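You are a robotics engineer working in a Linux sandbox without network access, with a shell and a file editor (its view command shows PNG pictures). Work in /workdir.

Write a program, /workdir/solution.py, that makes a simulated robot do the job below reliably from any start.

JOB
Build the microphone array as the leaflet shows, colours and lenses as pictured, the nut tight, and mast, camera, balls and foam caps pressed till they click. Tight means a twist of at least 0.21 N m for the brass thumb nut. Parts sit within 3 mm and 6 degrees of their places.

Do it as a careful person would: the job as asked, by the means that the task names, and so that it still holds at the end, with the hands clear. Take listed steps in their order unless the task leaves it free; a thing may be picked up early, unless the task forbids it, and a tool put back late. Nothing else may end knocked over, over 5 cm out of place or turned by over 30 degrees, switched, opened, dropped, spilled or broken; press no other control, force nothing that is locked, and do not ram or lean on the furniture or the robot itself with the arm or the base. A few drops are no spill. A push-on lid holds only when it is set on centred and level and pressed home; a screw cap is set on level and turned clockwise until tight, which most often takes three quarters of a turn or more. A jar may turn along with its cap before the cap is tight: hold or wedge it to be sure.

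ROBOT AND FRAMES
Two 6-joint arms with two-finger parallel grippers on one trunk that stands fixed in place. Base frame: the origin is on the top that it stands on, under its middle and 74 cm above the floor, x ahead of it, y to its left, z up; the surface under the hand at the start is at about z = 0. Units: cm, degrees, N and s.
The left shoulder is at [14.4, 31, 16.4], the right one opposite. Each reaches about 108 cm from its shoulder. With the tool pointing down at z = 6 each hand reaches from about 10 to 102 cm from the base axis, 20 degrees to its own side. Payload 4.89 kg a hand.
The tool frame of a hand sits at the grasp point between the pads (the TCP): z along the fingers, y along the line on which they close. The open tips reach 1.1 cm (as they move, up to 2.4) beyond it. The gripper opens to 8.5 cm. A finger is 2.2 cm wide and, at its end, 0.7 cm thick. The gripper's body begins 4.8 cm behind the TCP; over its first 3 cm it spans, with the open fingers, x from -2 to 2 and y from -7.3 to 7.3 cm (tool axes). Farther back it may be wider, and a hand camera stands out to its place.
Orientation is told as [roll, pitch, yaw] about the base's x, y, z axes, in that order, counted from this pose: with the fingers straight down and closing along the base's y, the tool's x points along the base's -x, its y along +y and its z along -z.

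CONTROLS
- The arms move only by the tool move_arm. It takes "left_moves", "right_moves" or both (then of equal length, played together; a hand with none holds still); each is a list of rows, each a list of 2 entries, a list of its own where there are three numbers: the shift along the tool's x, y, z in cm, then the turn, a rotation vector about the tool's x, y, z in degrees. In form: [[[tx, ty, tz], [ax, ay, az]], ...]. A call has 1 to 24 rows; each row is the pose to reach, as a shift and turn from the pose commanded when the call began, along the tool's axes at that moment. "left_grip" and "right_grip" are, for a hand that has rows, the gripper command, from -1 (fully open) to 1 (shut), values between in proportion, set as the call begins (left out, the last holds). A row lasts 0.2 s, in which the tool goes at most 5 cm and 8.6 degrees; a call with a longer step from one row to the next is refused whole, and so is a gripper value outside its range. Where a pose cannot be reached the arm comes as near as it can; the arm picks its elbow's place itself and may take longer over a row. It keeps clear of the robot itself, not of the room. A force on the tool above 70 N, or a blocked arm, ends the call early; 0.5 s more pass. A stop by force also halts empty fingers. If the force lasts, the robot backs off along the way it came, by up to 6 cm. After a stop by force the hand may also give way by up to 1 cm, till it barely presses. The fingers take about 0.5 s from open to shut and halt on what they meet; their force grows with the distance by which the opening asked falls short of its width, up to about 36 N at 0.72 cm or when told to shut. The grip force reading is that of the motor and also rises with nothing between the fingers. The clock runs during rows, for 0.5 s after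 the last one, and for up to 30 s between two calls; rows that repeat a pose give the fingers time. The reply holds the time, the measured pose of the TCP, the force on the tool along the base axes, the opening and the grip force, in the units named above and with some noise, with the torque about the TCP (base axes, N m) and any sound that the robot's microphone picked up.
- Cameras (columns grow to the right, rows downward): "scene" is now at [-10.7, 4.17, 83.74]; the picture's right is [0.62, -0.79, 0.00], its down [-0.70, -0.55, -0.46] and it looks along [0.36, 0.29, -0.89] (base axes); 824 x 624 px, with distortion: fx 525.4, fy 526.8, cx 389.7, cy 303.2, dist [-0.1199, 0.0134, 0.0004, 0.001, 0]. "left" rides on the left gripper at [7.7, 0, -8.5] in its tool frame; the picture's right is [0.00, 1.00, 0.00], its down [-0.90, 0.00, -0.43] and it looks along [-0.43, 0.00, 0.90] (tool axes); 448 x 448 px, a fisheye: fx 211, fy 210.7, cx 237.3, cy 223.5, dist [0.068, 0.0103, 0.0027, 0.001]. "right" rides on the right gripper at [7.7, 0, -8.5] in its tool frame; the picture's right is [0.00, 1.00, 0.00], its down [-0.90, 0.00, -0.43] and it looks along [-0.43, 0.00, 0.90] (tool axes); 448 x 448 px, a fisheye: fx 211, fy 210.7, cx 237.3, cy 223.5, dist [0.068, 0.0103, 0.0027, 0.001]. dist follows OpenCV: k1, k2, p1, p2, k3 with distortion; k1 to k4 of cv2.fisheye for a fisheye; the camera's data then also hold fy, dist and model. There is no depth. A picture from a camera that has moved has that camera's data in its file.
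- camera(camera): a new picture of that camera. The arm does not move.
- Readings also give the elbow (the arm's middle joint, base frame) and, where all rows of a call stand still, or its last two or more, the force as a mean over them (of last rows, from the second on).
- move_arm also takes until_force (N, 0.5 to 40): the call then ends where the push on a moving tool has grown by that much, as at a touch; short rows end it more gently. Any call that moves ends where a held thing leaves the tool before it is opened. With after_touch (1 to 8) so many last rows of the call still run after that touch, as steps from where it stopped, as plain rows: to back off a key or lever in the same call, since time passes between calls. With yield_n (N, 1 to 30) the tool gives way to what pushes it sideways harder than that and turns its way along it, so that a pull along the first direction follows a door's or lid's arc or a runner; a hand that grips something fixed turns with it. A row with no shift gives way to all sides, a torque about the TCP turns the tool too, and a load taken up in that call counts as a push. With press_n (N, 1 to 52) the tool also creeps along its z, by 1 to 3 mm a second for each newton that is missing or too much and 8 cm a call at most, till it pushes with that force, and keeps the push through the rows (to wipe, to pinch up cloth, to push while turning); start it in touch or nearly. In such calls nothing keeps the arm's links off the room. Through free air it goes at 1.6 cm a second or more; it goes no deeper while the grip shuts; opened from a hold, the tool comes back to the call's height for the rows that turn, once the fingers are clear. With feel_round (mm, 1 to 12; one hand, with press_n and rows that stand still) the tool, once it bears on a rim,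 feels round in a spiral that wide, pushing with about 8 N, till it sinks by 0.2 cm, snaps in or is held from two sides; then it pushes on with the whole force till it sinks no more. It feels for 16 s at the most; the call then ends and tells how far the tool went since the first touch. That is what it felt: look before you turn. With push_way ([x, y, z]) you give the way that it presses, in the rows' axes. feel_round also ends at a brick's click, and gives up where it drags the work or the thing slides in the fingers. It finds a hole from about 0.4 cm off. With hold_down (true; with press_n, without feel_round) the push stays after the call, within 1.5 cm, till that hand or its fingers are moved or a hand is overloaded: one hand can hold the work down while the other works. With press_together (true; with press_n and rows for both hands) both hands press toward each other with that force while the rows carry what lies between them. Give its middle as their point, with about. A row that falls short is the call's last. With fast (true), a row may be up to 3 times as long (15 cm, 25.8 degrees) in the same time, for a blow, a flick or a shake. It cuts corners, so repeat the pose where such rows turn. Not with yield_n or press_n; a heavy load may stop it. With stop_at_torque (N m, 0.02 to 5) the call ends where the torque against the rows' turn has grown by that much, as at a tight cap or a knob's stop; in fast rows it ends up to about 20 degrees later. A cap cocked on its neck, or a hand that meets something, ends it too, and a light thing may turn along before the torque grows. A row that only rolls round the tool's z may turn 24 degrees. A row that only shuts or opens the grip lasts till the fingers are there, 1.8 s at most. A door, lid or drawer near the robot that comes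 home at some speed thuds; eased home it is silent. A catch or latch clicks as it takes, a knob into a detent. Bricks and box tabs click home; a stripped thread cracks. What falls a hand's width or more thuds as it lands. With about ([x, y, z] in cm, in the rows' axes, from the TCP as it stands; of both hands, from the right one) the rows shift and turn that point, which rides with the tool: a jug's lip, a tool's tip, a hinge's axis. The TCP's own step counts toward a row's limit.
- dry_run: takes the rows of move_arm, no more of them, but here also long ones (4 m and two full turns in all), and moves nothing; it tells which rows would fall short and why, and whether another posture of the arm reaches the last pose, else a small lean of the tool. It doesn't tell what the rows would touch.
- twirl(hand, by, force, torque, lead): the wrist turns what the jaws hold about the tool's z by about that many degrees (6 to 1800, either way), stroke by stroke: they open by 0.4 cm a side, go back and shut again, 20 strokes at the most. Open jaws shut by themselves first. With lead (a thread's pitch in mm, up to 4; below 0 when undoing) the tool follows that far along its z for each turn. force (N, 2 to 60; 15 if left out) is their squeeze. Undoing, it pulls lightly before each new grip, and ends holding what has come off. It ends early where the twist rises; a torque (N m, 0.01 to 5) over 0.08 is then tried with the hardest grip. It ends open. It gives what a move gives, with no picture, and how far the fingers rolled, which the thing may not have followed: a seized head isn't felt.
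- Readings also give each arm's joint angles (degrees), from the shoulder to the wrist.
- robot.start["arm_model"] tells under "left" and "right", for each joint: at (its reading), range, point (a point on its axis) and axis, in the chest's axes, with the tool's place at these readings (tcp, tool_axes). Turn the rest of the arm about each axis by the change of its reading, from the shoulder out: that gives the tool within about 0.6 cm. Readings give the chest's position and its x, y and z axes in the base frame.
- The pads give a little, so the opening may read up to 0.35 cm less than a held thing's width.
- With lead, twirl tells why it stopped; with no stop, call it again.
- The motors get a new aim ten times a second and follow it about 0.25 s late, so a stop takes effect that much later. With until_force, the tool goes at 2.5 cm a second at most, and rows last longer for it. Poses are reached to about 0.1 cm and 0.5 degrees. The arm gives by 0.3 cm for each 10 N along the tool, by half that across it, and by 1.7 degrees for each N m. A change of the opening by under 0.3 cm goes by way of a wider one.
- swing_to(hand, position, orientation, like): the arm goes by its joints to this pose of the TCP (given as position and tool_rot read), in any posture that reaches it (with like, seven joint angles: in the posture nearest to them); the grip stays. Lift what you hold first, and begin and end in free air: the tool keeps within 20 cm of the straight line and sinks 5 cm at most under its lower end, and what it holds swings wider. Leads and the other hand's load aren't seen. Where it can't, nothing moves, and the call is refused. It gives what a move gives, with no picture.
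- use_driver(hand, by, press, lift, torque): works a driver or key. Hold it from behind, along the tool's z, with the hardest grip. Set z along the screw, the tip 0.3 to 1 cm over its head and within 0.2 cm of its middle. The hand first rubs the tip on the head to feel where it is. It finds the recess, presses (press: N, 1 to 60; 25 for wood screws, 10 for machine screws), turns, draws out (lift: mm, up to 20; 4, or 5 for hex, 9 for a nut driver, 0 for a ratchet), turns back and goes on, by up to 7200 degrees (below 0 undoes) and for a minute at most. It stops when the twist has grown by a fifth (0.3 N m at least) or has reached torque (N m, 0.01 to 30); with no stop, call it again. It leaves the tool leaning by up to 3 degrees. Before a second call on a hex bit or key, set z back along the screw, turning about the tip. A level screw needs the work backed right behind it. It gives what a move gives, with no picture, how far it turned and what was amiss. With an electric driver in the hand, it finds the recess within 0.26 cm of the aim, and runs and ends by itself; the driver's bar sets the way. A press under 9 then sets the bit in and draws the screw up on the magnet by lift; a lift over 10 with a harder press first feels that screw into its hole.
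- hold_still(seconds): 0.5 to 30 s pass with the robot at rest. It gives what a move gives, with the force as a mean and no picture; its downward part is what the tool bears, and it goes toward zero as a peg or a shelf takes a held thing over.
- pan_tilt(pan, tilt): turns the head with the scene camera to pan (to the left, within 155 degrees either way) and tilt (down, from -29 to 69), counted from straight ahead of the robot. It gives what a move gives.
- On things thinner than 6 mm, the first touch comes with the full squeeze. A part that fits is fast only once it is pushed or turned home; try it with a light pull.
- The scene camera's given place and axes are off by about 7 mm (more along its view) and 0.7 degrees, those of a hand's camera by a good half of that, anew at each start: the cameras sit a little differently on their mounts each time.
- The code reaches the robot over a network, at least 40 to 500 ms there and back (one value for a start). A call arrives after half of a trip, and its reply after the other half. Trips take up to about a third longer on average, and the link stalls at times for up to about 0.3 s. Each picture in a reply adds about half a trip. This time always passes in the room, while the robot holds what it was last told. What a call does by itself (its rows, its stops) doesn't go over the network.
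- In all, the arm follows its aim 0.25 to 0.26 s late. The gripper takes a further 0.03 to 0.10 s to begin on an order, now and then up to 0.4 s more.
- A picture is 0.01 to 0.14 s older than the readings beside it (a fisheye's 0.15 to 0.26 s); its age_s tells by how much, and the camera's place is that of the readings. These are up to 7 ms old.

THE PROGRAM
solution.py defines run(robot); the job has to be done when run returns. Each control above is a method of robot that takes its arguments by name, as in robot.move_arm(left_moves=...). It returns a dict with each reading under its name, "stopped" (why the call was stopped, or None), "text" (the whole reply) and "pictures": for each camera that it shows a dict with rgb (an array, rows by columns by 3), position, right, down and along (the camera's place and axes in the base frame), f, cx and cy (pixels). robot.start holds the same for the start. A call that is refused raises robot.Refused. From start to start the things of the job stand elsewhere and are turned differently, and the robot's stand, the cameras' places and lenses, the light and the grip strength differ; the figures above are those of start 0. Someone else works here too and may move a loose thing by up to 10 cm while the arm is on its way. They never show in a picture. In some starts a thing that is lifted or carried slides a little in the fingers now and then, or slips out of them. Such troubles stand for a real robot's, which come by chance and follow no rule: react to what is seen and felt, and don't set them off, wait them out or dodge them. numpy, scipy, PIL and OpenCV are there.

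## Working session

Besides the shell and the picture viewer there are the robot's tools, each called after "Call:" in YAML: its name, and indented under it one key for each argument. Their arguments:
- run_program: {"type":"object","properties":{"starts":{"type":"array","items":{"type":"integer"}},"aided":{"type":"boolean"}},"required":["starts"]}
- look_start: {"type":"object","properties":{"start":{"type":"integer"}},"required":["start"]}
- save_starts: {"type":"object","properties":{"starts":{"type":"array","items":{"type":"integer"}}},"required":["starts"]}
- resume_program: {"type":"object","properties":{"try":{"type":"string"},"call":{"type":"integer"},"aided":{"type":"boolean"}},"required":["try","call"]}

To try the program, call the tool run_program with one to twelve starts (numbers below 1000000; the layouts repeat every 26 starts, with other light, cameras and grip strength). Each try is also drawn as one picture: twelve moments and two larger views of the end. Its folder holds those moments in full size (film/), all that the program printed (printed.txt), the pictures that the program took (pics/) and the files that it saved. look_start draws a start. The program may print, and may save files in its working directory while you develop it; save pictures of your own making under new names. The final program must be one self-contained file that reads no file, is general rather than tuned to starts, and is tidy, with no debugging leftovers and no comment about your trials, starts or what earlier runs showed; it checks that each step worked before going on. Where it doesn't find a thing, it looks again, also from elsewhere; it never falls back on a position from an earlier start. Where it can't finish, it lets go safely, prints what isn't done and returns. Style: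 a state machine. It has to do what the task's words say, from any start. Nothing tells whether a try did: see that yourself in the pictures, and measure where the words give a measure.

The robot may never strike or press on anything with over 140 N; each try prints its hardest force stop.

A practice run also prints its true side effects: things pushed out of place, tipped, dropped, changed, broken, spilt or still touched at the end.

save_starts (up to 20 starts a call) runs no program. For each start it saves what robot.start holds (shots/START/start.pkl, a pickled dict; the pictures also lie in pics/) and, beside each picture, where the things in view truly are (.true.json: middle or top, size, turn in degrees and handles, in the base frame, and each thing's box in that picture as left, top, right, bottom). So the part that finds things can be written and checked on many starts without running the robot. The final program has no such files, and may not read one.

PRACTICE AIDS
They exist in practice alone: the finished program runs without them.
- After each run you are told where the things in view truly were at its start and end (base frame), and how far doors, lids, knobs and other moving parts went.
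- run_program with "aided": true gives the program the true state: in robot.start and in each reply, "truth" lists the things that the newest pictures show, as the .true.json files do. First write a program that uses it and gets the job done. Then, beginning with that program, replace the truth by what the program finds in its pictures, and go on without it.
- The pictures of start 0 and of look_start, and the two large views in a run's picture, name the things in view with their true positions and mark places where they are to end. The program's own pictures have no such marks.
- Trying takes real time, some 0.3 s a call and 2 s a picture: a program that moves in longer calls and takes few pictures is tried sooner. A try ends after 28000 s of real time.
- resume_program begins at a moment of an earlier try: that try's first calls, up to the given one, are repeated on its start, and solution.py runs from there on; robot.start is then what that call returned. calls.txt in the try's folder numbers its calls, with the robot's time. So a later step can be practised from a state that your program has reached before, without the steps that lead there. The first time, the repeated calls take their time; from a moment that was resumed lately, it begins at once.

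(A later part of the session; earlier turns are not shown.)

View /workdir/m.png

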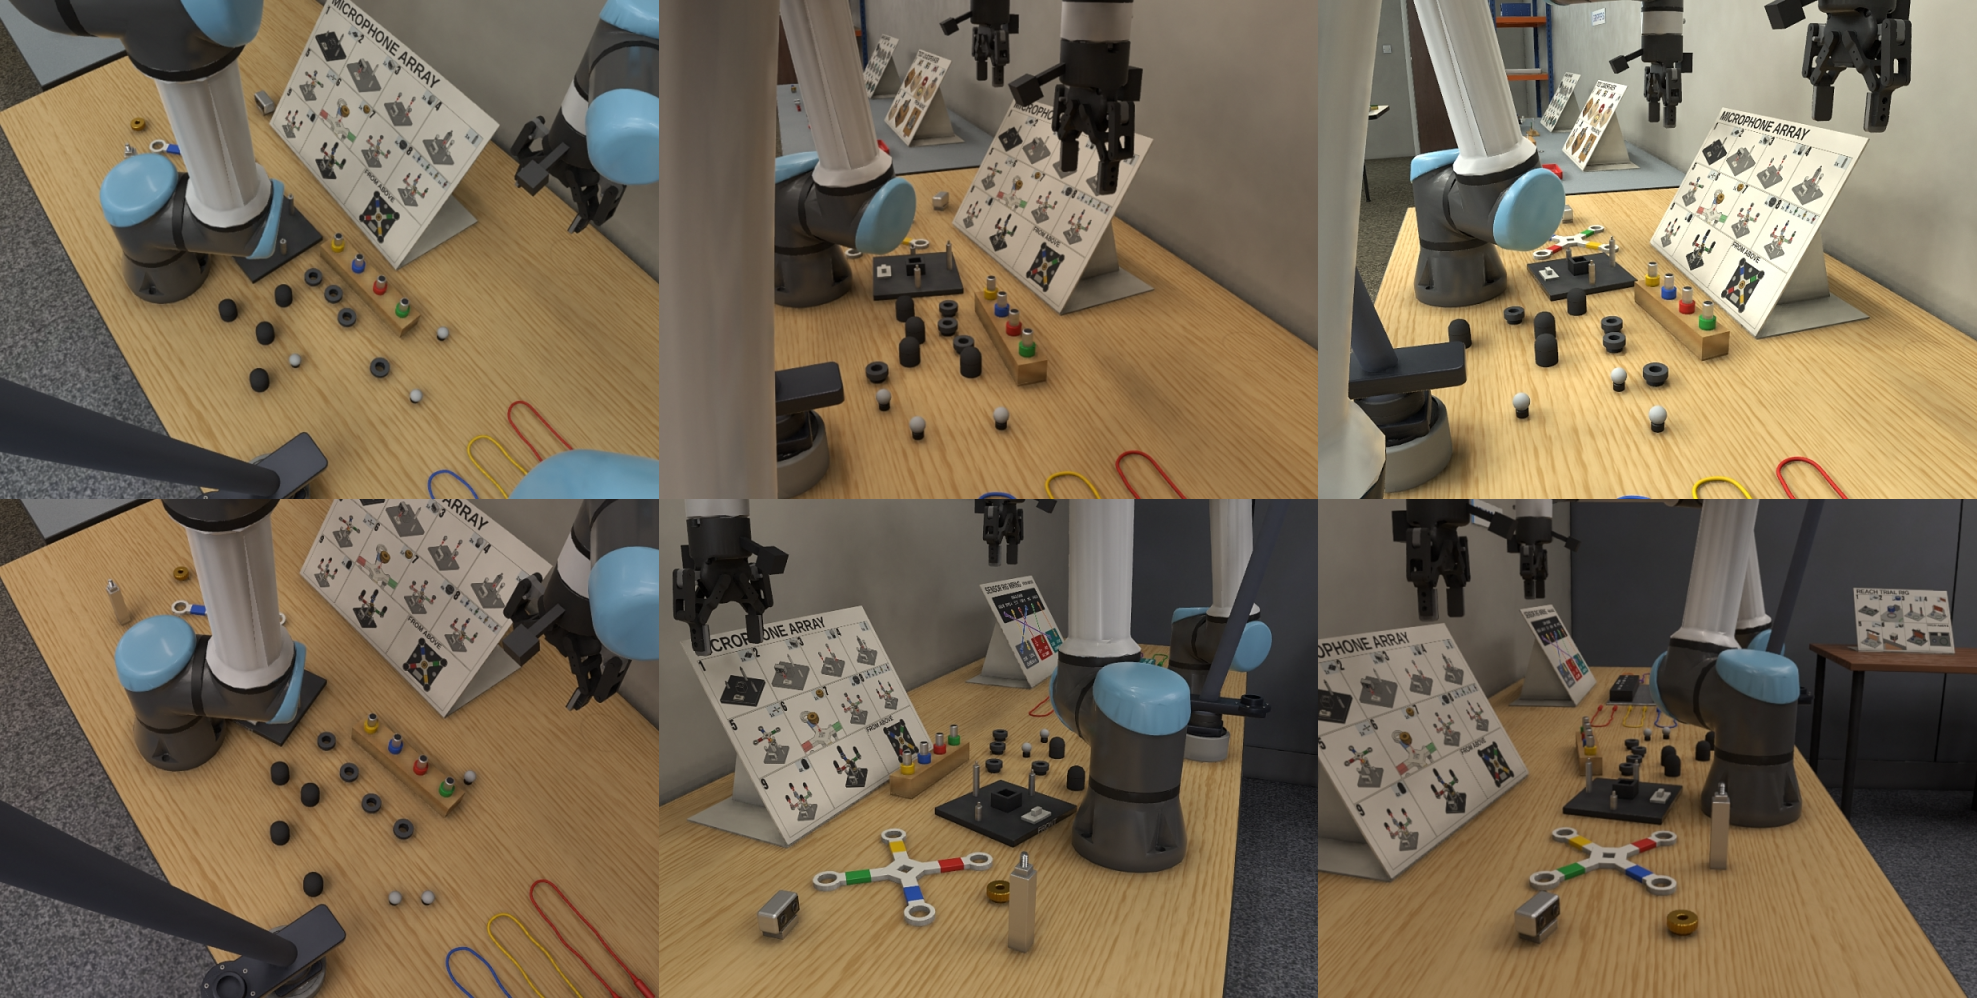

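```bash
mkdir -p /workdir/dev; cd /workdir; cat > dev/lib.py <<'E'
import numpy as np, cv2, pickle, json
from scipy.spatial.transform import Rotation as Rot
R0=np.diag([-1.,1.,-1.])
def rpy2R(r): return Rot.from_euler('xyz',r,degrees=True).as_matrix()@R0
def R2rpy(R): return Rot.from_matrix(R@R0).as_euler('xyz',degrees=True)
def rays(p,uv):
    uv=np.asarray(uv,float).reshape(-1,1,2)
    K=np.array([[p['f'],0,p['cx']],[0,p['fy'],p['cy']],[0,0,1]])
    if p['model']=='fisheye': n=cv2.fisheye.undistortPoints(uv,K,np.array(p['dist'],float))
    else: n=cv2.undistortPoints(uv,K,np.array(p['dist'],float))
    n=n.reshape(-1,2)
    d=n[:,:1]*np.array(p['right'])+n[:,1:]*np.array(p['down'])+np.array(p['along'])
    return d/np.linalg.norm(d,axis=1,keepdims=True)
def onplane(p,uv,z):
    d=rays(p,uv); o=np.array(p['position'])
    return o+d*((z-o[2])/d[:,2])[:,None]
def proj(p,X):
    X=np.asarray(X,float); sh=X.shape[:-1]; X=X.reshape(-1,3)-np.array(p['position'])
    c=np.stack([X@np.array(p['right']),X@np.array(p['down']),X@np.array(p['along'])],1)
    k=p['dist']
    if p['model']=='fisheye':
        r=np.hypot(c[:,0],c[:,1])+1e-12; t=np.arctan2(r,c[:,2]); t2=t*t
        td=t*(1+t2*(k[0]+t2*(k[1]+t2*(k[2]+t2*k[3]))))
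        x=c[:,0]/r*td; y=c[:,1]/r*td
    else:
        a=c[:,0]/c[:,2]; b=c[:,1]/c[:,2]; r2=a*a+b*b; s=1+r2*(k[0]+r2*(k[1]+r2*k[4]))
        x=a*s+2*k[2]*a*b+k[3]*(r2+2*a*a); y=b*s+k[2]*(r2+2*b*b)+2*k[3]*a*b
    return np.stack([p['f']*x+p['cx'],p['fy']*y+p['cy']],1).reshape(sh+(2,))
def tri(ps,uvs):
    A=np.zeros((3,3)); b=np.zeros(3)
    for p,uv in zip(ps,uvs):
        d=rays(p,[uv])[0]; M=np.eye(3)-np.outer(d,d); A+=M; b+=M@np.array(p['position'])
    return np.linalg.solve(A,b)
def loadpic(fn):
    p=json.load(open(fn[:-4]+'.json')); p['rgb']=cv2.imread(fn)[:,:,::-1].copy(); return p
E
python3 -c "
from dev.lib import *
d=pickle.load(open('shots/0/start.pkl','rb')); P=d['pictures']
print(onplane(P['scene'],[(478,272)],0))
print(tri([P['scene'],P['left']],[(547,131),(38,299)]))
print(tri([P['scene'],P['right']],[(547,131),(362,324)]))
print(tri([P['scene'],P['left']],[(342,32),(335,316)]))
print(onplane(P['left'],[(303,158),(83,160)],0))
"
```

```text
[[38.71554019 22.22094854  0.        ]]
[51.32989126 22.16220975 26.45223722]
[53.06563492 22.66949321 24.32783807]
[46.36938581 59.26536789 30.32329996]
[[37.68156451 64.27380041  0.        ]
 [36.38550463 16.0060349   0.        ]]
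```

```bash
cd /workdir; cat > dev/arm.py <<'E'
class Arm:
    def __init__(s,robot,hand):
        s.r=robot; s.h=hand; s.last=robot.start
    def pose(s):
        return np.array(s.last[s.h+'_position'],float), rpy2R(s.last[s.h+'_tool_rot'])
    def rows(s,p,R,step=4.5,turn=8.0,p0=None,Rr=None):
        if p0 is None: p0,Rr=s.pose()
        d=Rr.T@(np.array(p,float)-p0); rv=Rot.from_matrix(Rr.T@R).as_rotvec(degrees=True)
        n=max(1,int(np.ceil(max(np.linalg.norm(d)/step,np.linalg.norm(rv)/turn))))
        return [[(d*(i+1)/n).tolist(),(rv*(i+1)/n).tolist()] for i in range(n)]
    def move(s,rows,grip=None,**k):
        k[s.h+'_moves']=rows
        if grip is not None: k[s.h+'_grip']=grip
        s.last=s.r.move_arm(**k)
        if s.last['stopped']: print('STOP',s.last['text'])
        return s.last
    def goto(s,p,R,grip=None,step=4.5,**k):
        while True:
            rows=s.rows(p,R,step)
            s.move(rows[:24],grip,**k)
            if len(rows)<=24 or s.last['stopped']: break
        return s.last
    def pic(s,cam=None):
        r=s.r.camera(camera=cam or s.h)
        return r['pictures'][cam or s.h]
E
cat > dev/e1.py <<'E'
def run(robot):
    L=Arm(robot,'left')
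    print(robot.start.keys())
    def view(c,pitch,dist):
        R=rpy2R([0,pitch,0]); al=R@np.array([-0.43,0,0.903])
        cam=np.array(c)-dist*al
        p=cam-R@np.array([7.7,0,-8.5])
        r=L.goto(p,R); print(p, r['text']); print(r.keys(), r['pictures'].keys())
        L.pic()
    L.goto([36,51,34],rpy2R([0,-20,0]))
    view([45,42,14],-38,24)
    for y in (52,42,32): view([48,y,19],-38,15)
    for y in (32,42,52): view([44.5,y,12],-36,15)
    for y in (52,42,32): view([41.5,y,5.5],-20,16)
    L.goto([36,42,34],rpy2R([0,0,0]))
    L.pic('scene')
E
cat dev/lib.py dev/arm.py dev/e1.py > solution.py
```

```text
(no output)
```

Call:
run_program:
  starts: [0]
  aided: true

```text
start 0: the program ran to its end; ended at 16 s after 23 calls; force stops 0; side effects: none; picture: runs/004_start0/film.png
truly, at the start (base frame, cm): array base middle [24.4, 39.7, 3.4], turned -71.0 degrees; white cross middle [26.6, 60.1, 0.4], turned 0.0 degrees; rubber mount middle [24.9, 24.9, 0.9], turned -94.0 degrees; red pencil microphone middle [31.7, 15.1, 3.7], turned -94.0 degrees; rubber mount middle [14.1, 19.1, 0.9], turned -76.0 degrees; yellow pencil microphone middle [32.4, 25.5, 3.7], turned -94.0 degrees; rubber mount middle [25.5, 17.6, 0.9], turned -100.0 degrees; green pencil microphone middle [31.3, 9.9, 3.7], turned -94.0 degrees; rubber mount middle [24.4, 9.4, 0.9], turned -83.0 degrees; blue pencil microphone middle [32.0, 20.3, 3.7], turned -94.0 degrees; square mast middle [21.1, 75.5, 5.3], turned -101.0 degrees; brass thumb nut middle [16.0, 74.3, 0.8], turned -106.0 degrees; stereo camera middle [38.3, 70.4, 1.7], turned -81.0 degrees; round foam cap middle [8.8, 28.8, 1.9], turned -72.0 degrees; round foam cap middle [15.4, 24.5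, 1.9], turned -73.0 degrees; round foam cap middle [6.6, 22.5, 1.9], turned -65.0 degrees
truly, at the end (base frame, cm): array base middle [24.4, 39.7, 3.4], turned -71.0 degrees; white cross middle [26.6, 60.1, 0.4], turned 0.0 degrees; rubber mount middle [24.9, 24.9, 0.9], turned -94.0 degrees; red pencil microphone middle [31.7, 15.1, 3.7], turned -94.0 degrees; rubber mount middle [14.1, 19.1, 0.9], turned -76.0 degrees; yellow pencil microphone middle [32.4, 25.5, 3.7], turned -94.0 degrees; rubber mount middle [25.5, 17.6, 0.9], turned -100.0 degrees; green pencil microphone middle [31.3, 9.9, 3.7], turned -94.0 degrees; rubber mount middle [24.4, 9.4, 0.9], turned -83.0 degrees; blue pencil microphone middle [32.0, 20.3, 3.7], turned -94.0 degrees; square mast middle [21.1, 75.5, 5.3], turned -101.0 degrees; brass thumb nut middle [16.0, 74.3, 0.8], turned -106.0 degrees; stereo camera middle [38.3, 70.4, 1.7], turned -81.0 degrees; round foam cap middle [8.8, 28.8, 1.9], turned -72.0 degrees; round foam cap middle [15.4, 24.5, 1.9], turned -73.0 degrees; round foam cap middle [6.6, 22.5, 1.9], turned -65.0 degrees
on: [40.26, 41.94, 11.41]
left_tool_rot: [-0.1, -20.1, 0.1]
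left_contact_force: [0.8, 0.1, -0.3]
left_moment: [0.01, 0.01, -0.03]
left_grip_width: 8.53
left_finger_force: 0.1
left_joint angles: [-31.0, -26.2, 0.0, 152.8, 144.0, 79.8, -29.3]
left_elbow: [-9.87, 31.77, 54.38]
right_position: [38.38, 5.97, 31.73]
right_tool_rot: [0.0, 0.0, 0.0]
right_contact_force: [0.0, -0.3, -0.4]
right_moment: [-0.05, 0.03, 0.02]
right_grip_width: 8.52
right_finger_force: 0.2
right_joint angles: [42.6, 9.7, 0.0, 83.7, 93.5, 90.0, 42.6]
right_elbow: [10.94, -36.45, 58.19]
left joints allow a turn about the tool's z of: [140.0, -200.0]
chest position: [0.0, 0.01, 16.4]
chest axes: [[1.0, 0.0, 0.0], [0.0, 1.0, 0.0], [0.0, 0.0, 1.0]]
head pan, tilt: [38.2, 62.6]
dict_keys(['stopped', 'text', 't', 'left_position', 'left_tool_rot', 'left_contact_force', 'left_moment', 'left_grip_width', 'left_finger_force', 'left_joint angles', 'left_elbow', 'right_position', 'right_tool_rot', 'right_contact_force', 'right_moment', 'right_grip_width', 'right_finger_force', 'right_joint angles', 'right_elbow', "left joints allow a turn about the tool's z of", 'chest position', 'chest axes', 'head pan, tilt', 'truth', 'pictures']) dict_keys([])
[40.23621214 32.         11.36974823] t: 13.4
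left_position: [40.33, 32.03, 11.33]
left_tool_rot: [0.1, -20.0, 0.2]
left_contact_force: [0.2, -0.1, 0.7]
left_moment: [-0.01, 0.0, -0.03]
left_grip_width: 8.53
left_finger_force: 0.0
left_joint angles: [-7.6, -20.0, 0.0, 150.9, 150.7, 87.5, -7.0]
left_elbow: [-8.47, 39.42, 56.57]
right_position: [38.38, 5.97, 31.74]
right_tool_rot: [0.0, 0.0, 0.0]
right_contact_force: [-0.2, -0.3, -0.8]
right_moment: [0.03, 0.0, -0.01]
right_grip_width: 8.52
right_finger_force: 0.2
right_joint angles: [42.6, 9.7, 0.0, 83.7, 93.5, 90.0, 42.6]
right_elbow: [10.94, -36.45, 58.19]
left joints allow a turn about the tool's z of: [160.0, -180.0]
chest position: [0.0, 0.01, 16.4]
chest axes: [[1.0, 0.0, 0.0], [0.0, 1.0, 0.0], [0.0, 0.0, 1.0]]
head pan, tilt: [38.2, 62.6]
dict_keys(['stopped', 'text', 't', 'left_position', 'left_tool_rot', 'left_contact_force', 'left_moment', 'left_grip_width', 'left_finger_force', 'left_joint angles', 'left_elbow', 'right_position', 'right_tool_rot', 'right_contact_force', 'right_moment', 'right_grip_width', 'right_finger_force', 'right_joint angles', 'right_elbow', "left joints allow a turn about the tool's z of", 'chest position', 'chest axes', 'head pan, tilt', 'truth', 'pictures']) dict_keys([])
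```

```bash
cd /workdir; ls runs/004_start0 runs/004_start0/pics; cat runs/004_start0/calls.txt | cut -c1-200; python3 -c "
from dev.lib import *
import glob
fs=sorted(glob.glob('runs/004_start0/pics/*_left.png'))
ps=[loadpic(f) for f in fs]
O=np.array([38.7,62.5,0]); U=np.array([0,-1.,0]); V=np.array([13,0,26.5]); V/=np.linalg.norm(V)
S=45
u,v=np.meshgrid(np.arange(-1,42,1/S),np.arange(31,-1,-1/S))
X=O+u[...,None]*U+v[...,None]*V
for i,p in enumerate(ps):
    uv=proj(p,X).astype(np.float32)
    im=cv2.remap(p['rgb'][:,:,::-1],uv[...,0],uv[...,1],cv2.INTER_CUBIC)
    cv2.imwrite(f'dev/leaf{i}.png',im)
print(fs)
"
```

```text
runs/004_start0:
calls.txt
film
film.png
pics
printed.txt
solution.py

runs/004_start0/pics:
000_left.json
000_left.png
000_right.json
000_right.png
000_scene.json
000_scene.png
003_left.json
003_left.png
005_left.json
005_left.png
007_left.json
007_left.png
010_left.json
010_left.png
012_left.json
012_left.png
014_left.json
014_left.png
016_left.json
016_left.png
018_left.json
018_left.png
021_left.json
021_left.png
023_left.json
023_left.png
025_scene.json
025_scene.png
1 1.2 s move_arm
2 2.4 s move_arm
3 2.4 s camera
4 3.6 s move_arm
5 3.7 s camera
6 4.9 s move_arm
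7 4.9 s camera
8 6.1 s move_arm
9 6.2 s camera
10 7.2 s move_arm
11 7.2 s camera
12 8.4 s move_arm
13 8.5 s camera
14 9.7 s move_arm
15 9.7 s camera
16 10.9 s move_arm
17 11.0 s camera
18 12.2 s move_arm
19 12.2 s camera
20 13.4 s move_arm
21 13.4 s camera
22 15.4 s move_arm
23 15.5 s camera
['runs/004_start0/pics/000_left.png', 'runs/004_start0/pics/003_left.png', 'runs/004_start0/pics/005_left.png', 'runs/004_start0/pics/007_left.png', 'runs/004_start0/pics/010_left.png', 'runs/004_start0/pics/012_left.png', 'runs/004_start0/pics/014_left.png', 'runs/004_start0/pics/016_left.png', 'runs/004_start0/pics/018_left.png', 'runs/004_start0/pics/021_left.png', 'runs/004_start0/pics/023_left.png']
```

View /workdir/runs/004_start0/film.png

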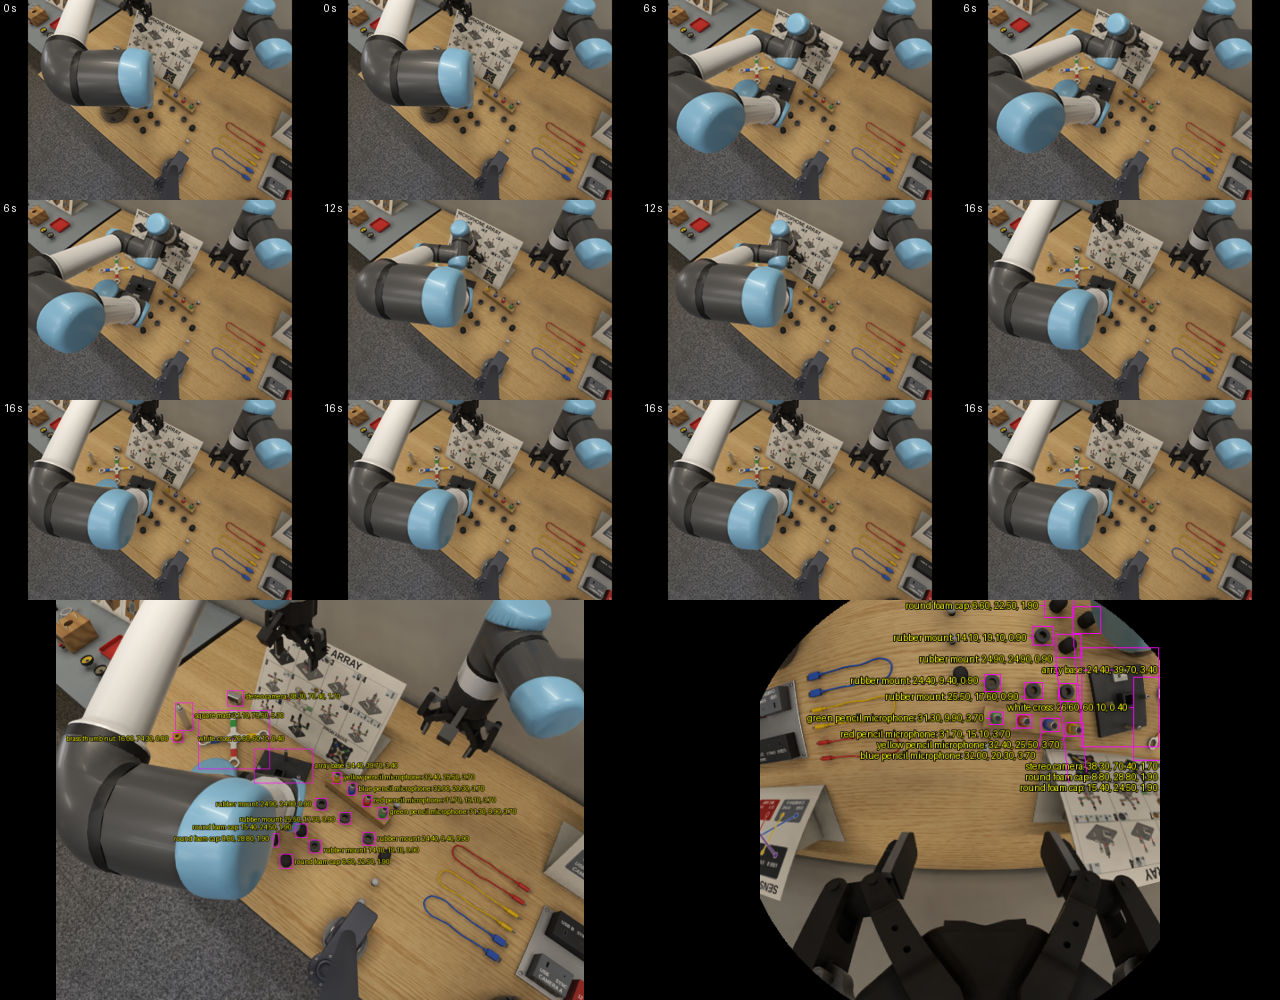

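```bash
cd /workdir; python3 -c "
import cv2,numpy as np
a=[cv2.imread(f'dev/leaf{i}.png') for i in range(11)]
W=a[0].shape[1]
def blend(i,j,k):
    o=a[i].copy(); o[:,W*36//100:W*64//100]=a[j][:,W*36//100:W*64//100]; o[:,W*64//100:]=a[k][:,W*64//100:]; return o
cv2.imwrite('m1.png',a[1]); cv2.imwrite('m2.png',blend(7,6,5)); cv2.imwrite('m3.png',blend(8,9,10)); cv2.imwrite('m4.png',blend(2,3,4))
"
```

```text
(no output)
```

View /workdir/m2.png

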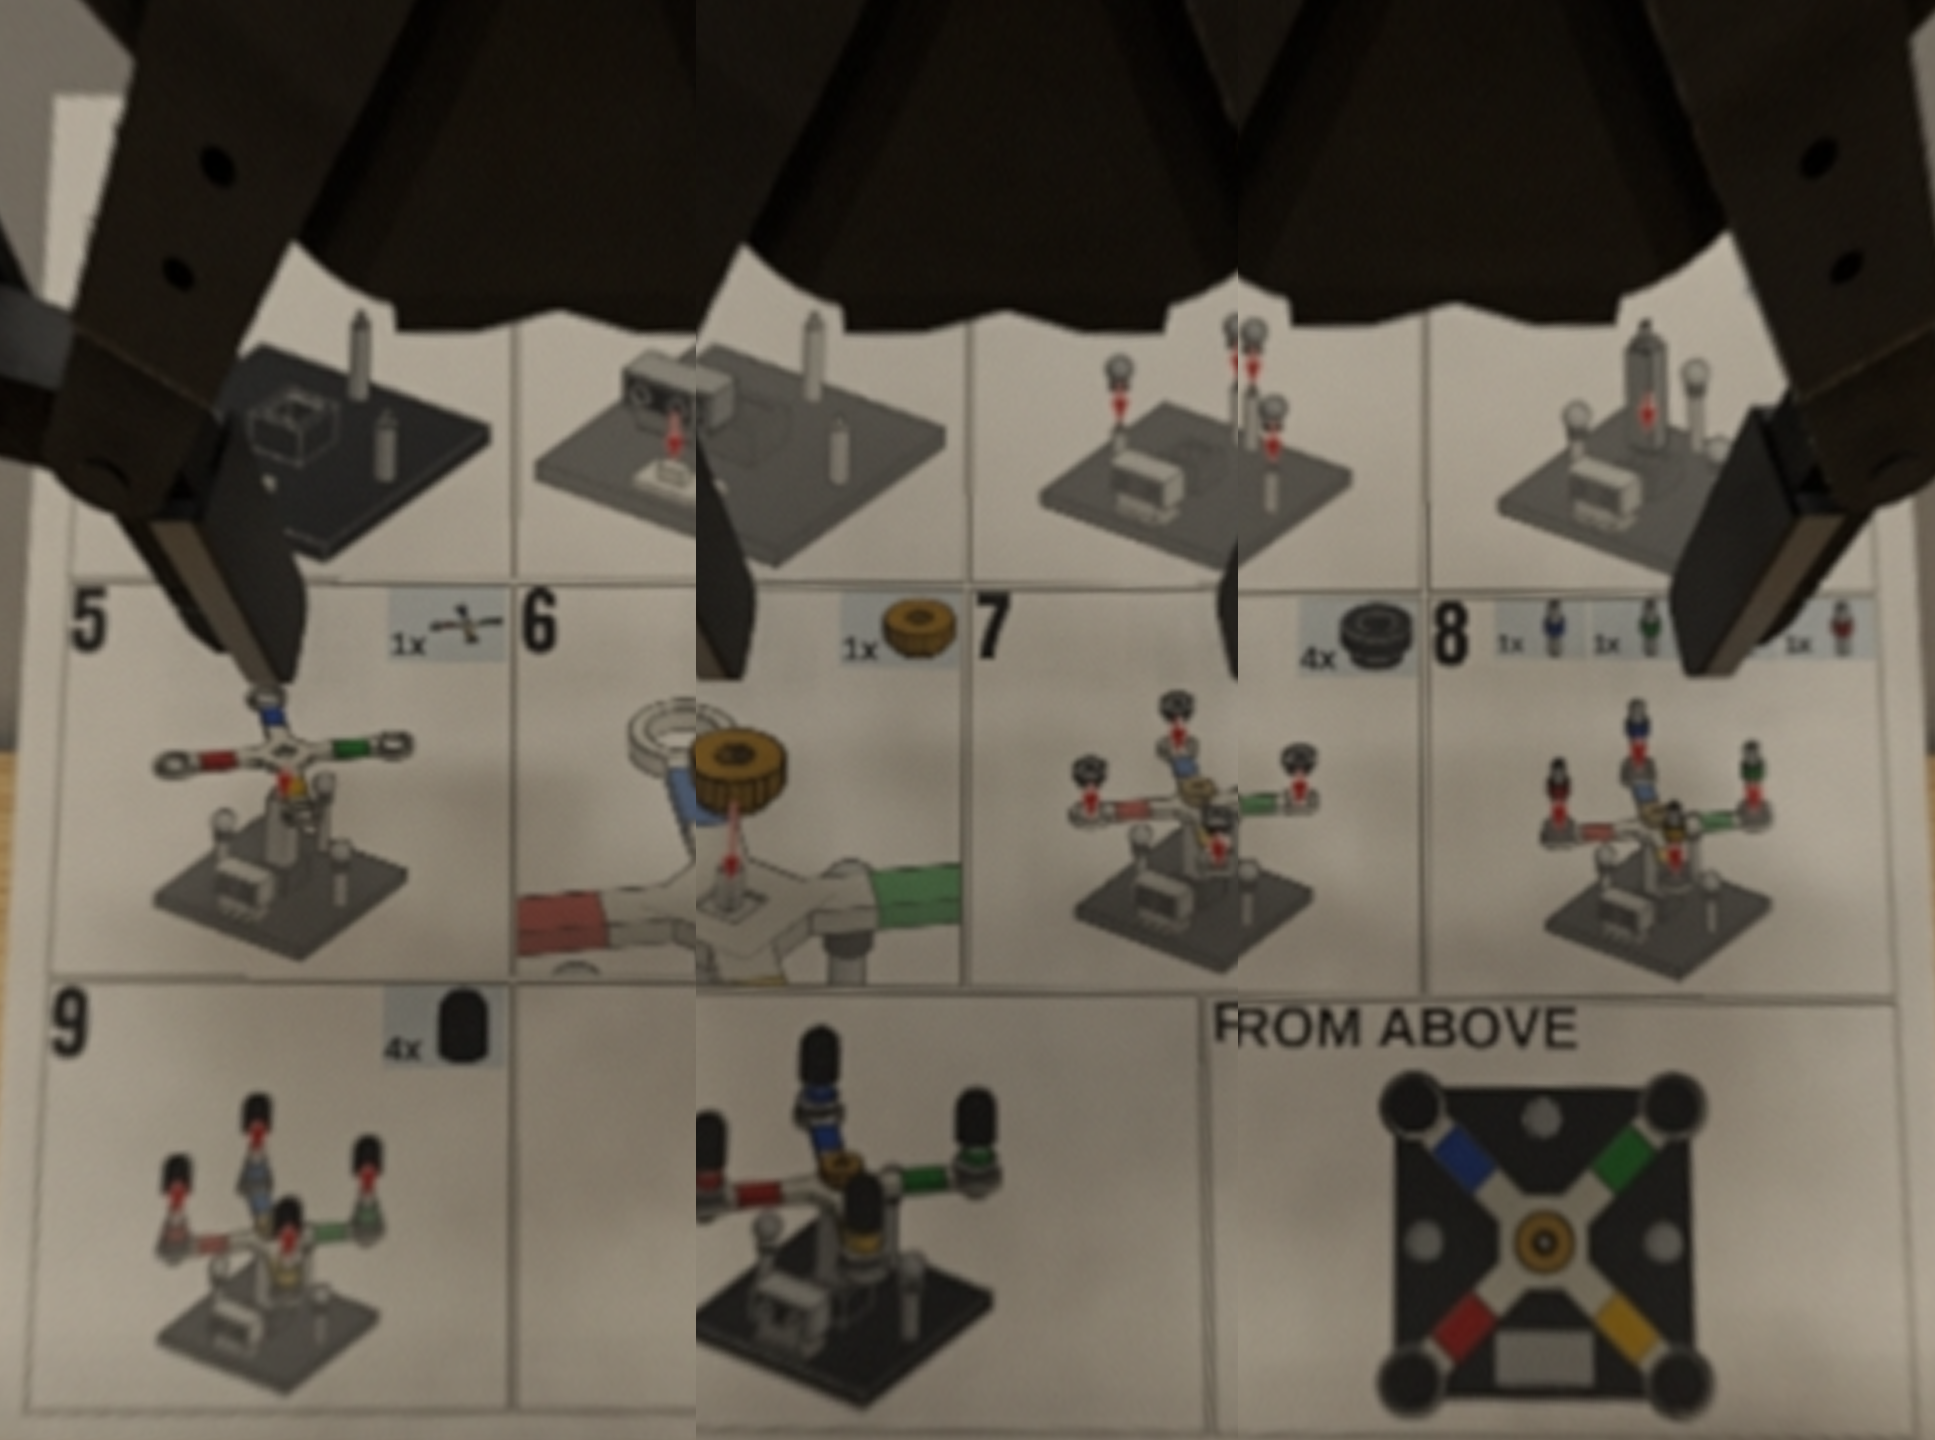

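```bash
cd /workdir; python3 -c "
import cv2,numpy as np
a=[cv2.imread(f'dev/leaf{i}.png') for i in (2,4)]
cv2.imwrite('m1.png',np.hstack([a[0][60:640,50:1000],a[1][60:640,950:1900]]))
from dev.lib import *
O=np.array([38.7,62.5,0]); U=np.array([0,-1.,0]); V=np.array([13,0,26.5]); V/=np.linalg.norm(V)
S=7
u,v=np.meshgrid(np.arange(2,44,1/S),np.arange(22,-2,-1/S))
X=O+u[...,None]*U+v[...,None]*V
ims=[]
for s in range(26):
    p=pickle.load(open(f'shots/{s}/start.pkl','rb'))['pictures']['scene']
    uv=proj(p,X).astype(np.float32)
    ims.append(cv2.remap(p['rgb'][:,:,::-1],uv[...,0],uv[...,1],cv2.INTER_CUBIC))
ims+= [ims[0]*0]*4
cv2.imwrite('m2.png',np.vstack([np.hstack(ims[i*6:i*6+6]) for i in range(5)]))
"
```

```text
(no output)
```

View /workdir/m1.png

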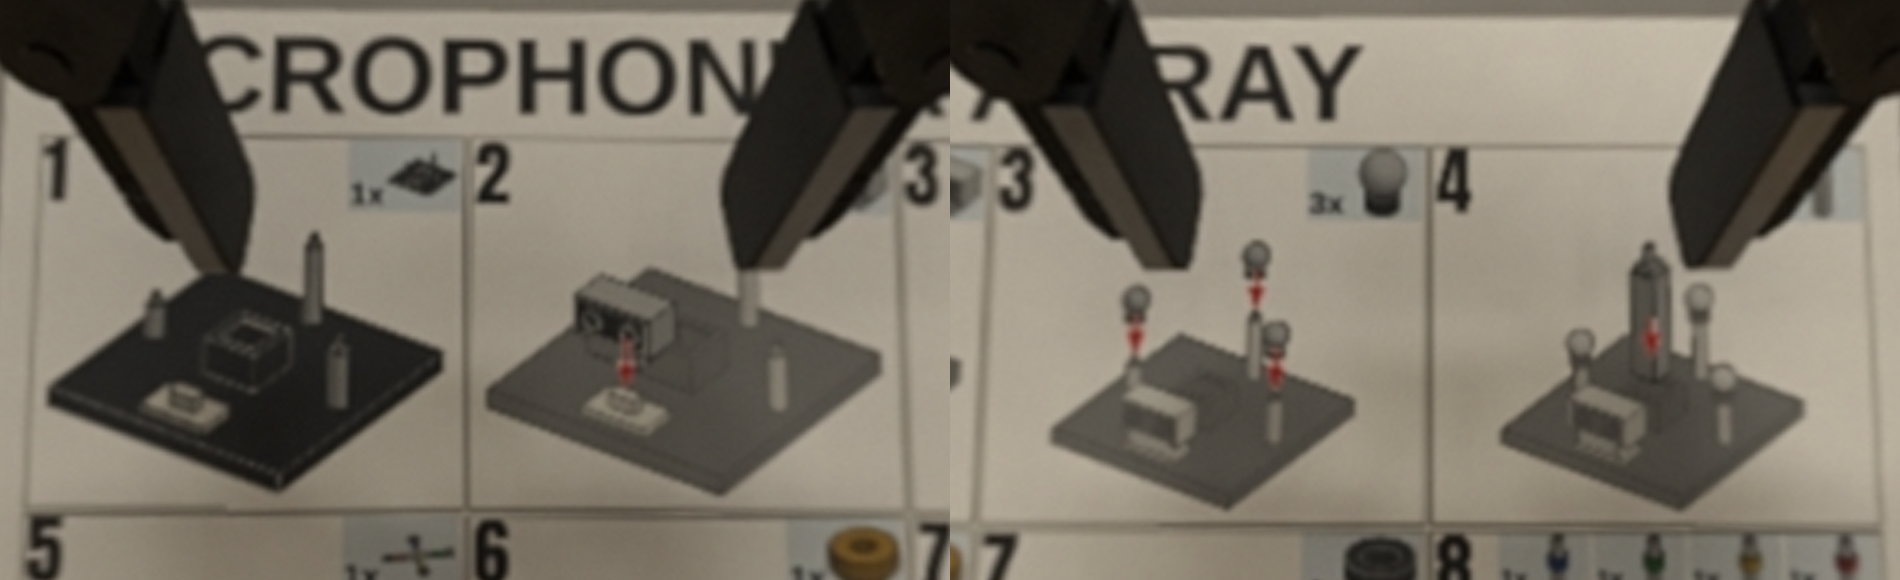

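View /workdir/m2.png

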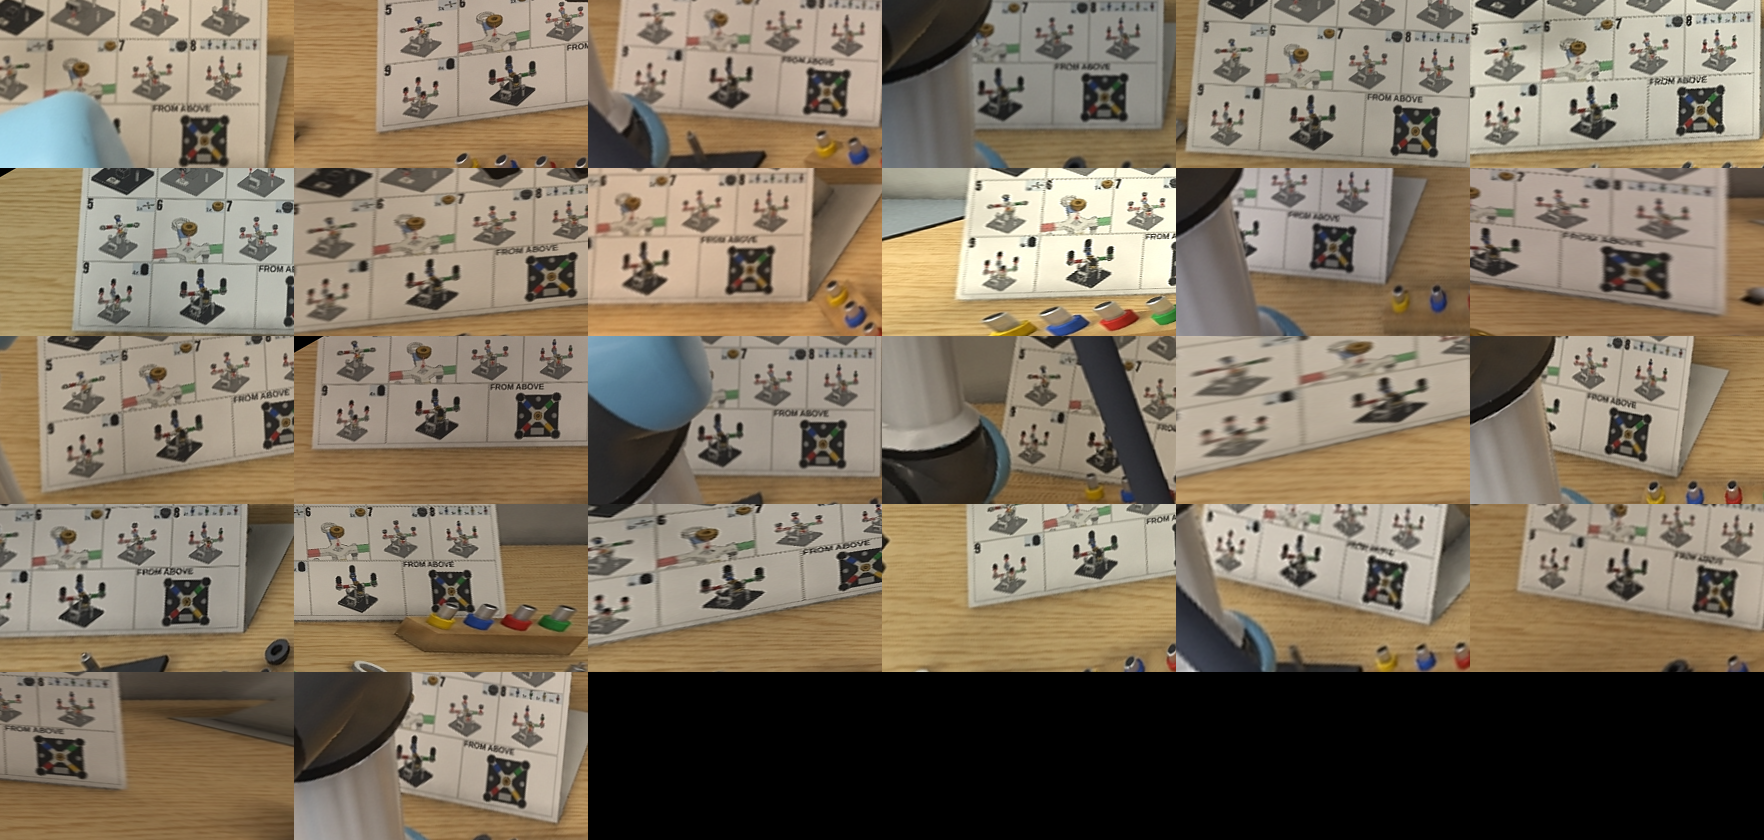

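```bash
cd /workdir; python3 -c "
from dev.lib import *
d=pickle.load(open('shots/0/start.pkl','rb')); P=d['pictures']
print(onplane(P['scene'],[(497,440),(477,470),(512,398),(531,322)],1.6))
print(onplane(P['right'],[(215,12),(226,80)],1.6))
for s,uv in ((9,[(182,345),(182,380),(120,428),(60,400)]),):
    P=pickle.load(open(f'shots/{s}/start.pkl','rb'))['pictures']
    for u in uv: print(rays(P['scene'],[np.array(u)/0.8]))
"
cat > dev/e2.py <<'E'
def run(robot):
    L=Arm(robot,'left'); R_=Arm(robot,'right')
    log=[]
    def snap(A,tag):
        p=A.pic(); log.append((tag,A.h,p,A.pose(),A.last[A.h+'_grip_width'])); pickle.dump(log,open('log.pkl','wb'))
    def view(A,tag,c,pitch,yaw,dist,up=6):
        R=rpy2R([0,pitch,yaw]); al=R@np.array([-0.43,0,0.903])
        if pitch==0: al=np.array([0,0,-1.])
        cam=np.array(c)-dist*al
        p=cam-R@np.array([7.7,0,-8.5])
        p0,Rr=A.pose(); zz=max(p0[2],p[2],15)
        A.goto([p0[0],p0[1],zz],Rr)
        A.goto([p[0],p[1],zz],R)
        r=A.goto(p,R); print(tag,p.round(1),r[A.h+'_position'],r[A.h+'_tool_rot'],r[A.h+'_joint angles'])
        snap(A,tag)
    for p,y in (([38,2,22],0),([38,-4,14],0),([28,6,22],90),([22,2,22],180),([28,-6,22],-90)):
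        if y==-90: R_.goto([28,0,22],rpy2R([0,0,45]))
        r=R_.goto(p,rpy2R([0,0,y])); print(r['right_position'],r['right_tool_rot'],r['right_joint angles']); snap(R_,'cal')
    R_.goto([28,0,22],rpy2R([0,0,0]))
    view(R_,'mount',[24.4,9.4,0.9],0,90,17)
    view(R_,'mount',[24.4,9.4,1.5],-35,120,15)
    view(R_,'ball',[17,1.5,1.5],-35,110,14)
    view(R_,'mic',[31.3,9.9,4.5],-35,120,14)
    view(R_,'mic',[31.3,9.9,5],0,90,13)
    R_.goto([35,0,25],rpy2R([0,0,90]))
    for p,y in (([30,68,24],0),([30,75,16],0),([28,62,22],-90),([20,72,22],90)):
        r=L.goto(p,rpy2R([0,0,y])) if y!=90 else (L.goto([28,68,22],rpy2R([0,0,0])),L.goto(p,rpy2R([0,0,y])))[1]
        print(r['left_position'],r['left_tool_rot'],r['left_joint angles']); snap(L,'cal')
    L.goto([28,68,22],rpy2R([0,0,0]))
    view(L,'cam',[38.3,70.4,2],-35,10,14)
    view(L,'cam',[38.3,70.4,2],-35,-70,14)
    view(L,'cam',[38.3,70.4,2],0,0,14)
    view(L,'cross',[26.6,60.1,0.8],0,0,13)
    view(L,'mast',[21.1,75.5,8],-35,60,16)
    view(L,'mast',[21.1,75.5,9],0,60,13)
    view(L,'nut',[16,74.3,1],0,90,20)
    L.goto([28,68,22],rpy2R([0,0,0]))
    view(L,'base',[24.4,39.7,1],0,0,19)
    view(L,'base',[24.4,39.7,3],-20,-30,18)
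    L.goto([30,50,25],rpy2R([0,0,0]))
E
cat dev/lib.py dev/arm.py dev/e2.py > solution.py
```

```text
[[14.25468607  2.4066894   1.6       ]
 [ 8.50149795  2.28391173  1.6       ]
 [21.48609127  4.23575595  1.6       ]
 [35.13735032  8.93986793  1.6       ]]
[[ 9.84934622  2.24038741  1.6       ]
 [22.21793014  4.05616964  1.6       ]]
[[ 0.01411417  0.88516193 -0.46506897]]
[[ 0.00841168  0.85688933 -0.51543178]]
[[-0.09806108  0.8181162  -0.56663031]]
[[-0.18638063  0.83766869 -0.51339402]]
```

Call:
run_program:
  starts: [0]
  aided: true

```text
start 0: the program ran to its end; ended at 95 s after 81 calls; force stops 0; side effects: none; picture: runs/005_start0/film.png
truly, at the start (base frame, cm): array base middle [24.4, 39.7, 3.4], turned -71.0 degrees; white cross middle [26.6, 60.1, 0.4], turned 0.0 degrees; rubber mount middle [24.9, 24.9, 0.9], turned -94.0 degrees; red pencil microphone middle [31.7, 15.1, 3.7], turned -94.0 degrees; rubber mount middle [14.1, 19.1, 0.9], turned -76.0 degrees; yellow pencil microphone middle [32.4, 25.5, 3.7], turned -94.0 degrees; rubber mount middle [25.5, 17.6, 0.9], turned -100.0 degrees; green pencil microphone middle [31.3, 9.9, 3.7], turned -94.0 degrees; rubber mount middle [24.4, 9.4, 0.9], turned -83.0 degrees; blue pencil microphone middle [32.0, 20.3, 3.7], turned -94.0 degrees; square mast middle [21.1, 75.5, 5.3], turned -101.0 degrees; brass thumb nut middle [16.0, 74.3, 0.8], turned -106.0 degrees; stereo camera middle [38.3, 70.4, 1.7], turned -81.0 degrees; round foam cap middle [8.8, 28.8, 1.9], turned -72.0 degrees; round foam cap middle [15.4, 24.5, 1.9], turned -73.0 degrees; round foam cap middle [6.6, 22.5, 1.9], turned -65.0 degrees
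truly, at the end (base frame, cm): array base middle [24.4, 39.7, 3.4], turned -71.0 degrees; white cross middle [26.6, 60.1, 0.4], turned 0.0 degrees; rubber mount middle [24.9, 24.9, 0.9], turned -94.0 degrees; red pencil microphone middle [31.7, 15.1, 3.7], turned -94.0 degrees; rubber mount middle [14.1, 19.1, 0.9], turned -76.0 degrees; yellow pencil microphone middle [32.4, 25.5, 3.7], turned -94.0 degrees; rubber mount middle [25.5, 17.6, 0.9], turned -100.0 degrees; green pencil microphone middle [31.3, 9.9, 3.7], turned -94.0 degrees; rubber mount middle [24.4, 9.4, 0.9], turned -83.0 degrees; blue pencil microphone middle [32.0, 20.3, 3.7], turned -94.0 degrees; stereo camera middle [38.3, 70.4, 1.7], turned -81.0 degrees; round foam cap middle [6.6, 22.5, 1.9], turned -65.0 degrees; round foam cap middle [22.9, 3.4, 1.9], turned -51.0 degrees; marker ball middle [9.6, 1.7, 1.3], turned -91.0 degrees; marker ball middle [15.7, 1.7, 1.3], turned -77.0 degrees; marker ball middle [37.4, 8.4, 1.3], turned -120.0 degrees
[38.01, 1.88, 22.03] [0.1, 0.0, 0.0] [39.6, 7.3, 0.0, 101.0, 108.4, 89.9, 39.6]
[38.04, -3.97, 13.95] [0.2, 0.0, 0.0] [34.2, 6.0, 0.0, 115.6, 121.7, 89.9, 34.2]
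[27.95, 6.14, 22.03] [-0.2, 0.3, 89.8] [51.0, 5.5, 0.0, 103.0, 108.5, 90.3, -38.8]
[22.1, 2.02, 21.93] [-0.1, -0.1, -179.6] [53.3, -3.0, 0.0, 111.9, 109.0, 89.9, -127.1]
[27.97, -5.95, 22.05] [0.3, -0.2, -89.9] [40.4, -9.8, 0.0, 117.7, 108.0, 90.4, 130.3]
mount [24.4 17.1  9.4] [24.45, 17.13, 9.37] [0.2, -0.2, 90.0] [60.1, 24.5, 0.0, 98.7, 123.3, 89.7, -30.0]
mount [25.3  7.8  6.3] [25.26, 7.78, 6.25] [0.5, -34.8, 119.8] [38.3, 16.0, 0.0, 129.0, 150.2, 55.5, -80.0]
ball [17.3  0.6  5.9] [17.19, 0.52, 5.89] [0.3, -34.9, 110.0] [38.0, 4.7, 0.0, 148.7, 165.3, 56.9, -68.5]
mic [31.8  9.   8.9] [31.8, 8.95, 9.06] [-0.5, -35.2, 120.6] [34.6, 16.9, 0.0, 120.4, 140.8, 55.0, -84.7]
mic [31.3 17.6  9.5] [31.32, 17.61, 9.53] [0.4, 0.0, 90.0] [54.9, 27.8, 0.0, 93.2, 120.8, 89.7, -35.0]
[29.85, 68.07, 24.09] [-0.3, -0.1, 0.0] [-69.9, -21.7, 0.0, 122.8, 100.9, 89.8, -70.0]
[30.1, 75.01, 15.91] [0.1, 0.1, 0.0] [-72.9, -8.1, 0.0, 126.1, 118.0, 90.1, -72.9]
[28.1, 61.96, 21.94] [0.1, 0.6, -89.9] [-68.7, -31.6, 0.0, 131.2, 100.2, 90.2, -158.6]
[20.01, 71.98, 21.98] [-0.3, 0.1, 89.9] [-89.1, -25.0, 0.0, 127.9, 102.7, 89.7, 0.8]
cam [37.3 70.2  6.4] [37.4, 70.3, 6.39] [-0.1, -35.4, 10.2] [-81.2, 1.2, 0.0, 152.1, 166.2, 56.7, -67.2]
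cam [38.  71.3  6.4] [37.92, 71.26, 6.41] [-0.2, -35.4, -70.0] [-72.8, 14.9, 0.0, 117.4, 102.7, 69.6, -148.3]
cam [46.  70.4  7.5] [45.93, 70.47, 7.34] [-0.3, 0.1, 0.2] [-51.4, 11.3, 0.0, 121.2, 132.2, 89.9, -51.2]
cross [34.3 60.1  5.3] [34.3, 60.03, 5.37] [0.0, 0.2, 0.2] [-55.9, -7.5, 0.0, 145.1, 137.4, 90.2, -55.7]
mast [19.7 73.1 13.3] [19.68, 73.16, 14.95] [0.4, -35.1, 59.6] [-111.8, -44.4, 0.0, 158.5, 137.7, 63.3, -46.3]
mast [25.  82.2 13.5] [24.98, 82.15, 13.53] [-0.1, -0.3, 60.0] [-82.4, -1.0, 0.0, 123.8, 123.0, 89.8, -22.4]
nut [16.  82.  12.5] [16.04, 82.05, 12.53] [0.1, 0.2, 90.1] [-94.8, -4.4, 0.0, 128.6, 124.0, 90.1, -4.7]
base [32.1 39.7 11.5] [32.12, 39.68, 11.46] [-0.3, 0.0, 0.3] [-26.0, -32.9, 0.0, 147.7, 114.6, 89.7, -25.7]
base [22.1 41.  10.3] [27.76, 40.24, 15.0] [-1.6, -9.0, -12.8] [-46.6, -60.1, 0.0, 149.0, 92.1, 81.4, -59.2]
```

```bash
cd /workdir; ls runs/005_start0; cat > dev/show.py <<'E'
import sys; sys.path.insert(0,'/workdir')
from dev.lib import *
def mont(ims,n,out='/workdir/m.png',g=1.0):
    ims=[np.ascontiguousarray(i[:,:,::-1]) for i in ims]
    h=max(i.shape[0] for i in ims); w=max(i.shape[1] for i in ims)
    ims=[cv2.copyMakeBorder(i,0,h-i.shape[0],0,w-i.shape[1],cv2.BORDER_CONSTANT) for i in ims]
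    while len(ims)%n: ims.append(ims[0]*0)
    m=np.vstack([np.hstack(ims[i:i+n]) for i in range(0,len(ims),n)])
    if g!=1: m=(255*(m/255.)**g).astype(np.uint8)
    cv2.imwrite(out,m)
E
python3 -c "
from dev.show import *
log=pickle.load(open('runs/005_start0/log.pkl','rb'))
print([(i,l[0]) for i,l in enumerate(log)])
mont([l[2]['rgb'] for l in log if l[0]!='cal'][:12],4,g=0.8)
"
```

```text
calls.txt
film
film.png
log.pkl
pics
printed.txt
solution.py
[(0, 'cal'), (1, 'cal'), (2, 'cal'), (3, 'cal'), (4, 'cal'), (5, 'mount'), (6, 'mount'), (7, 'ball'), (8, 'mic'), (9, 'mic'), (10, 'cal'), (11, 'cal'), (12, 'cal'), (13, 'cal'), (14, 'cam'), (15, 'cam'), (16, 'cam'), (17, 'cross'), (18, 'mast'), (19, 'mast'), (20, 'nut'), (21, 'base'), (22, 'base')]
```

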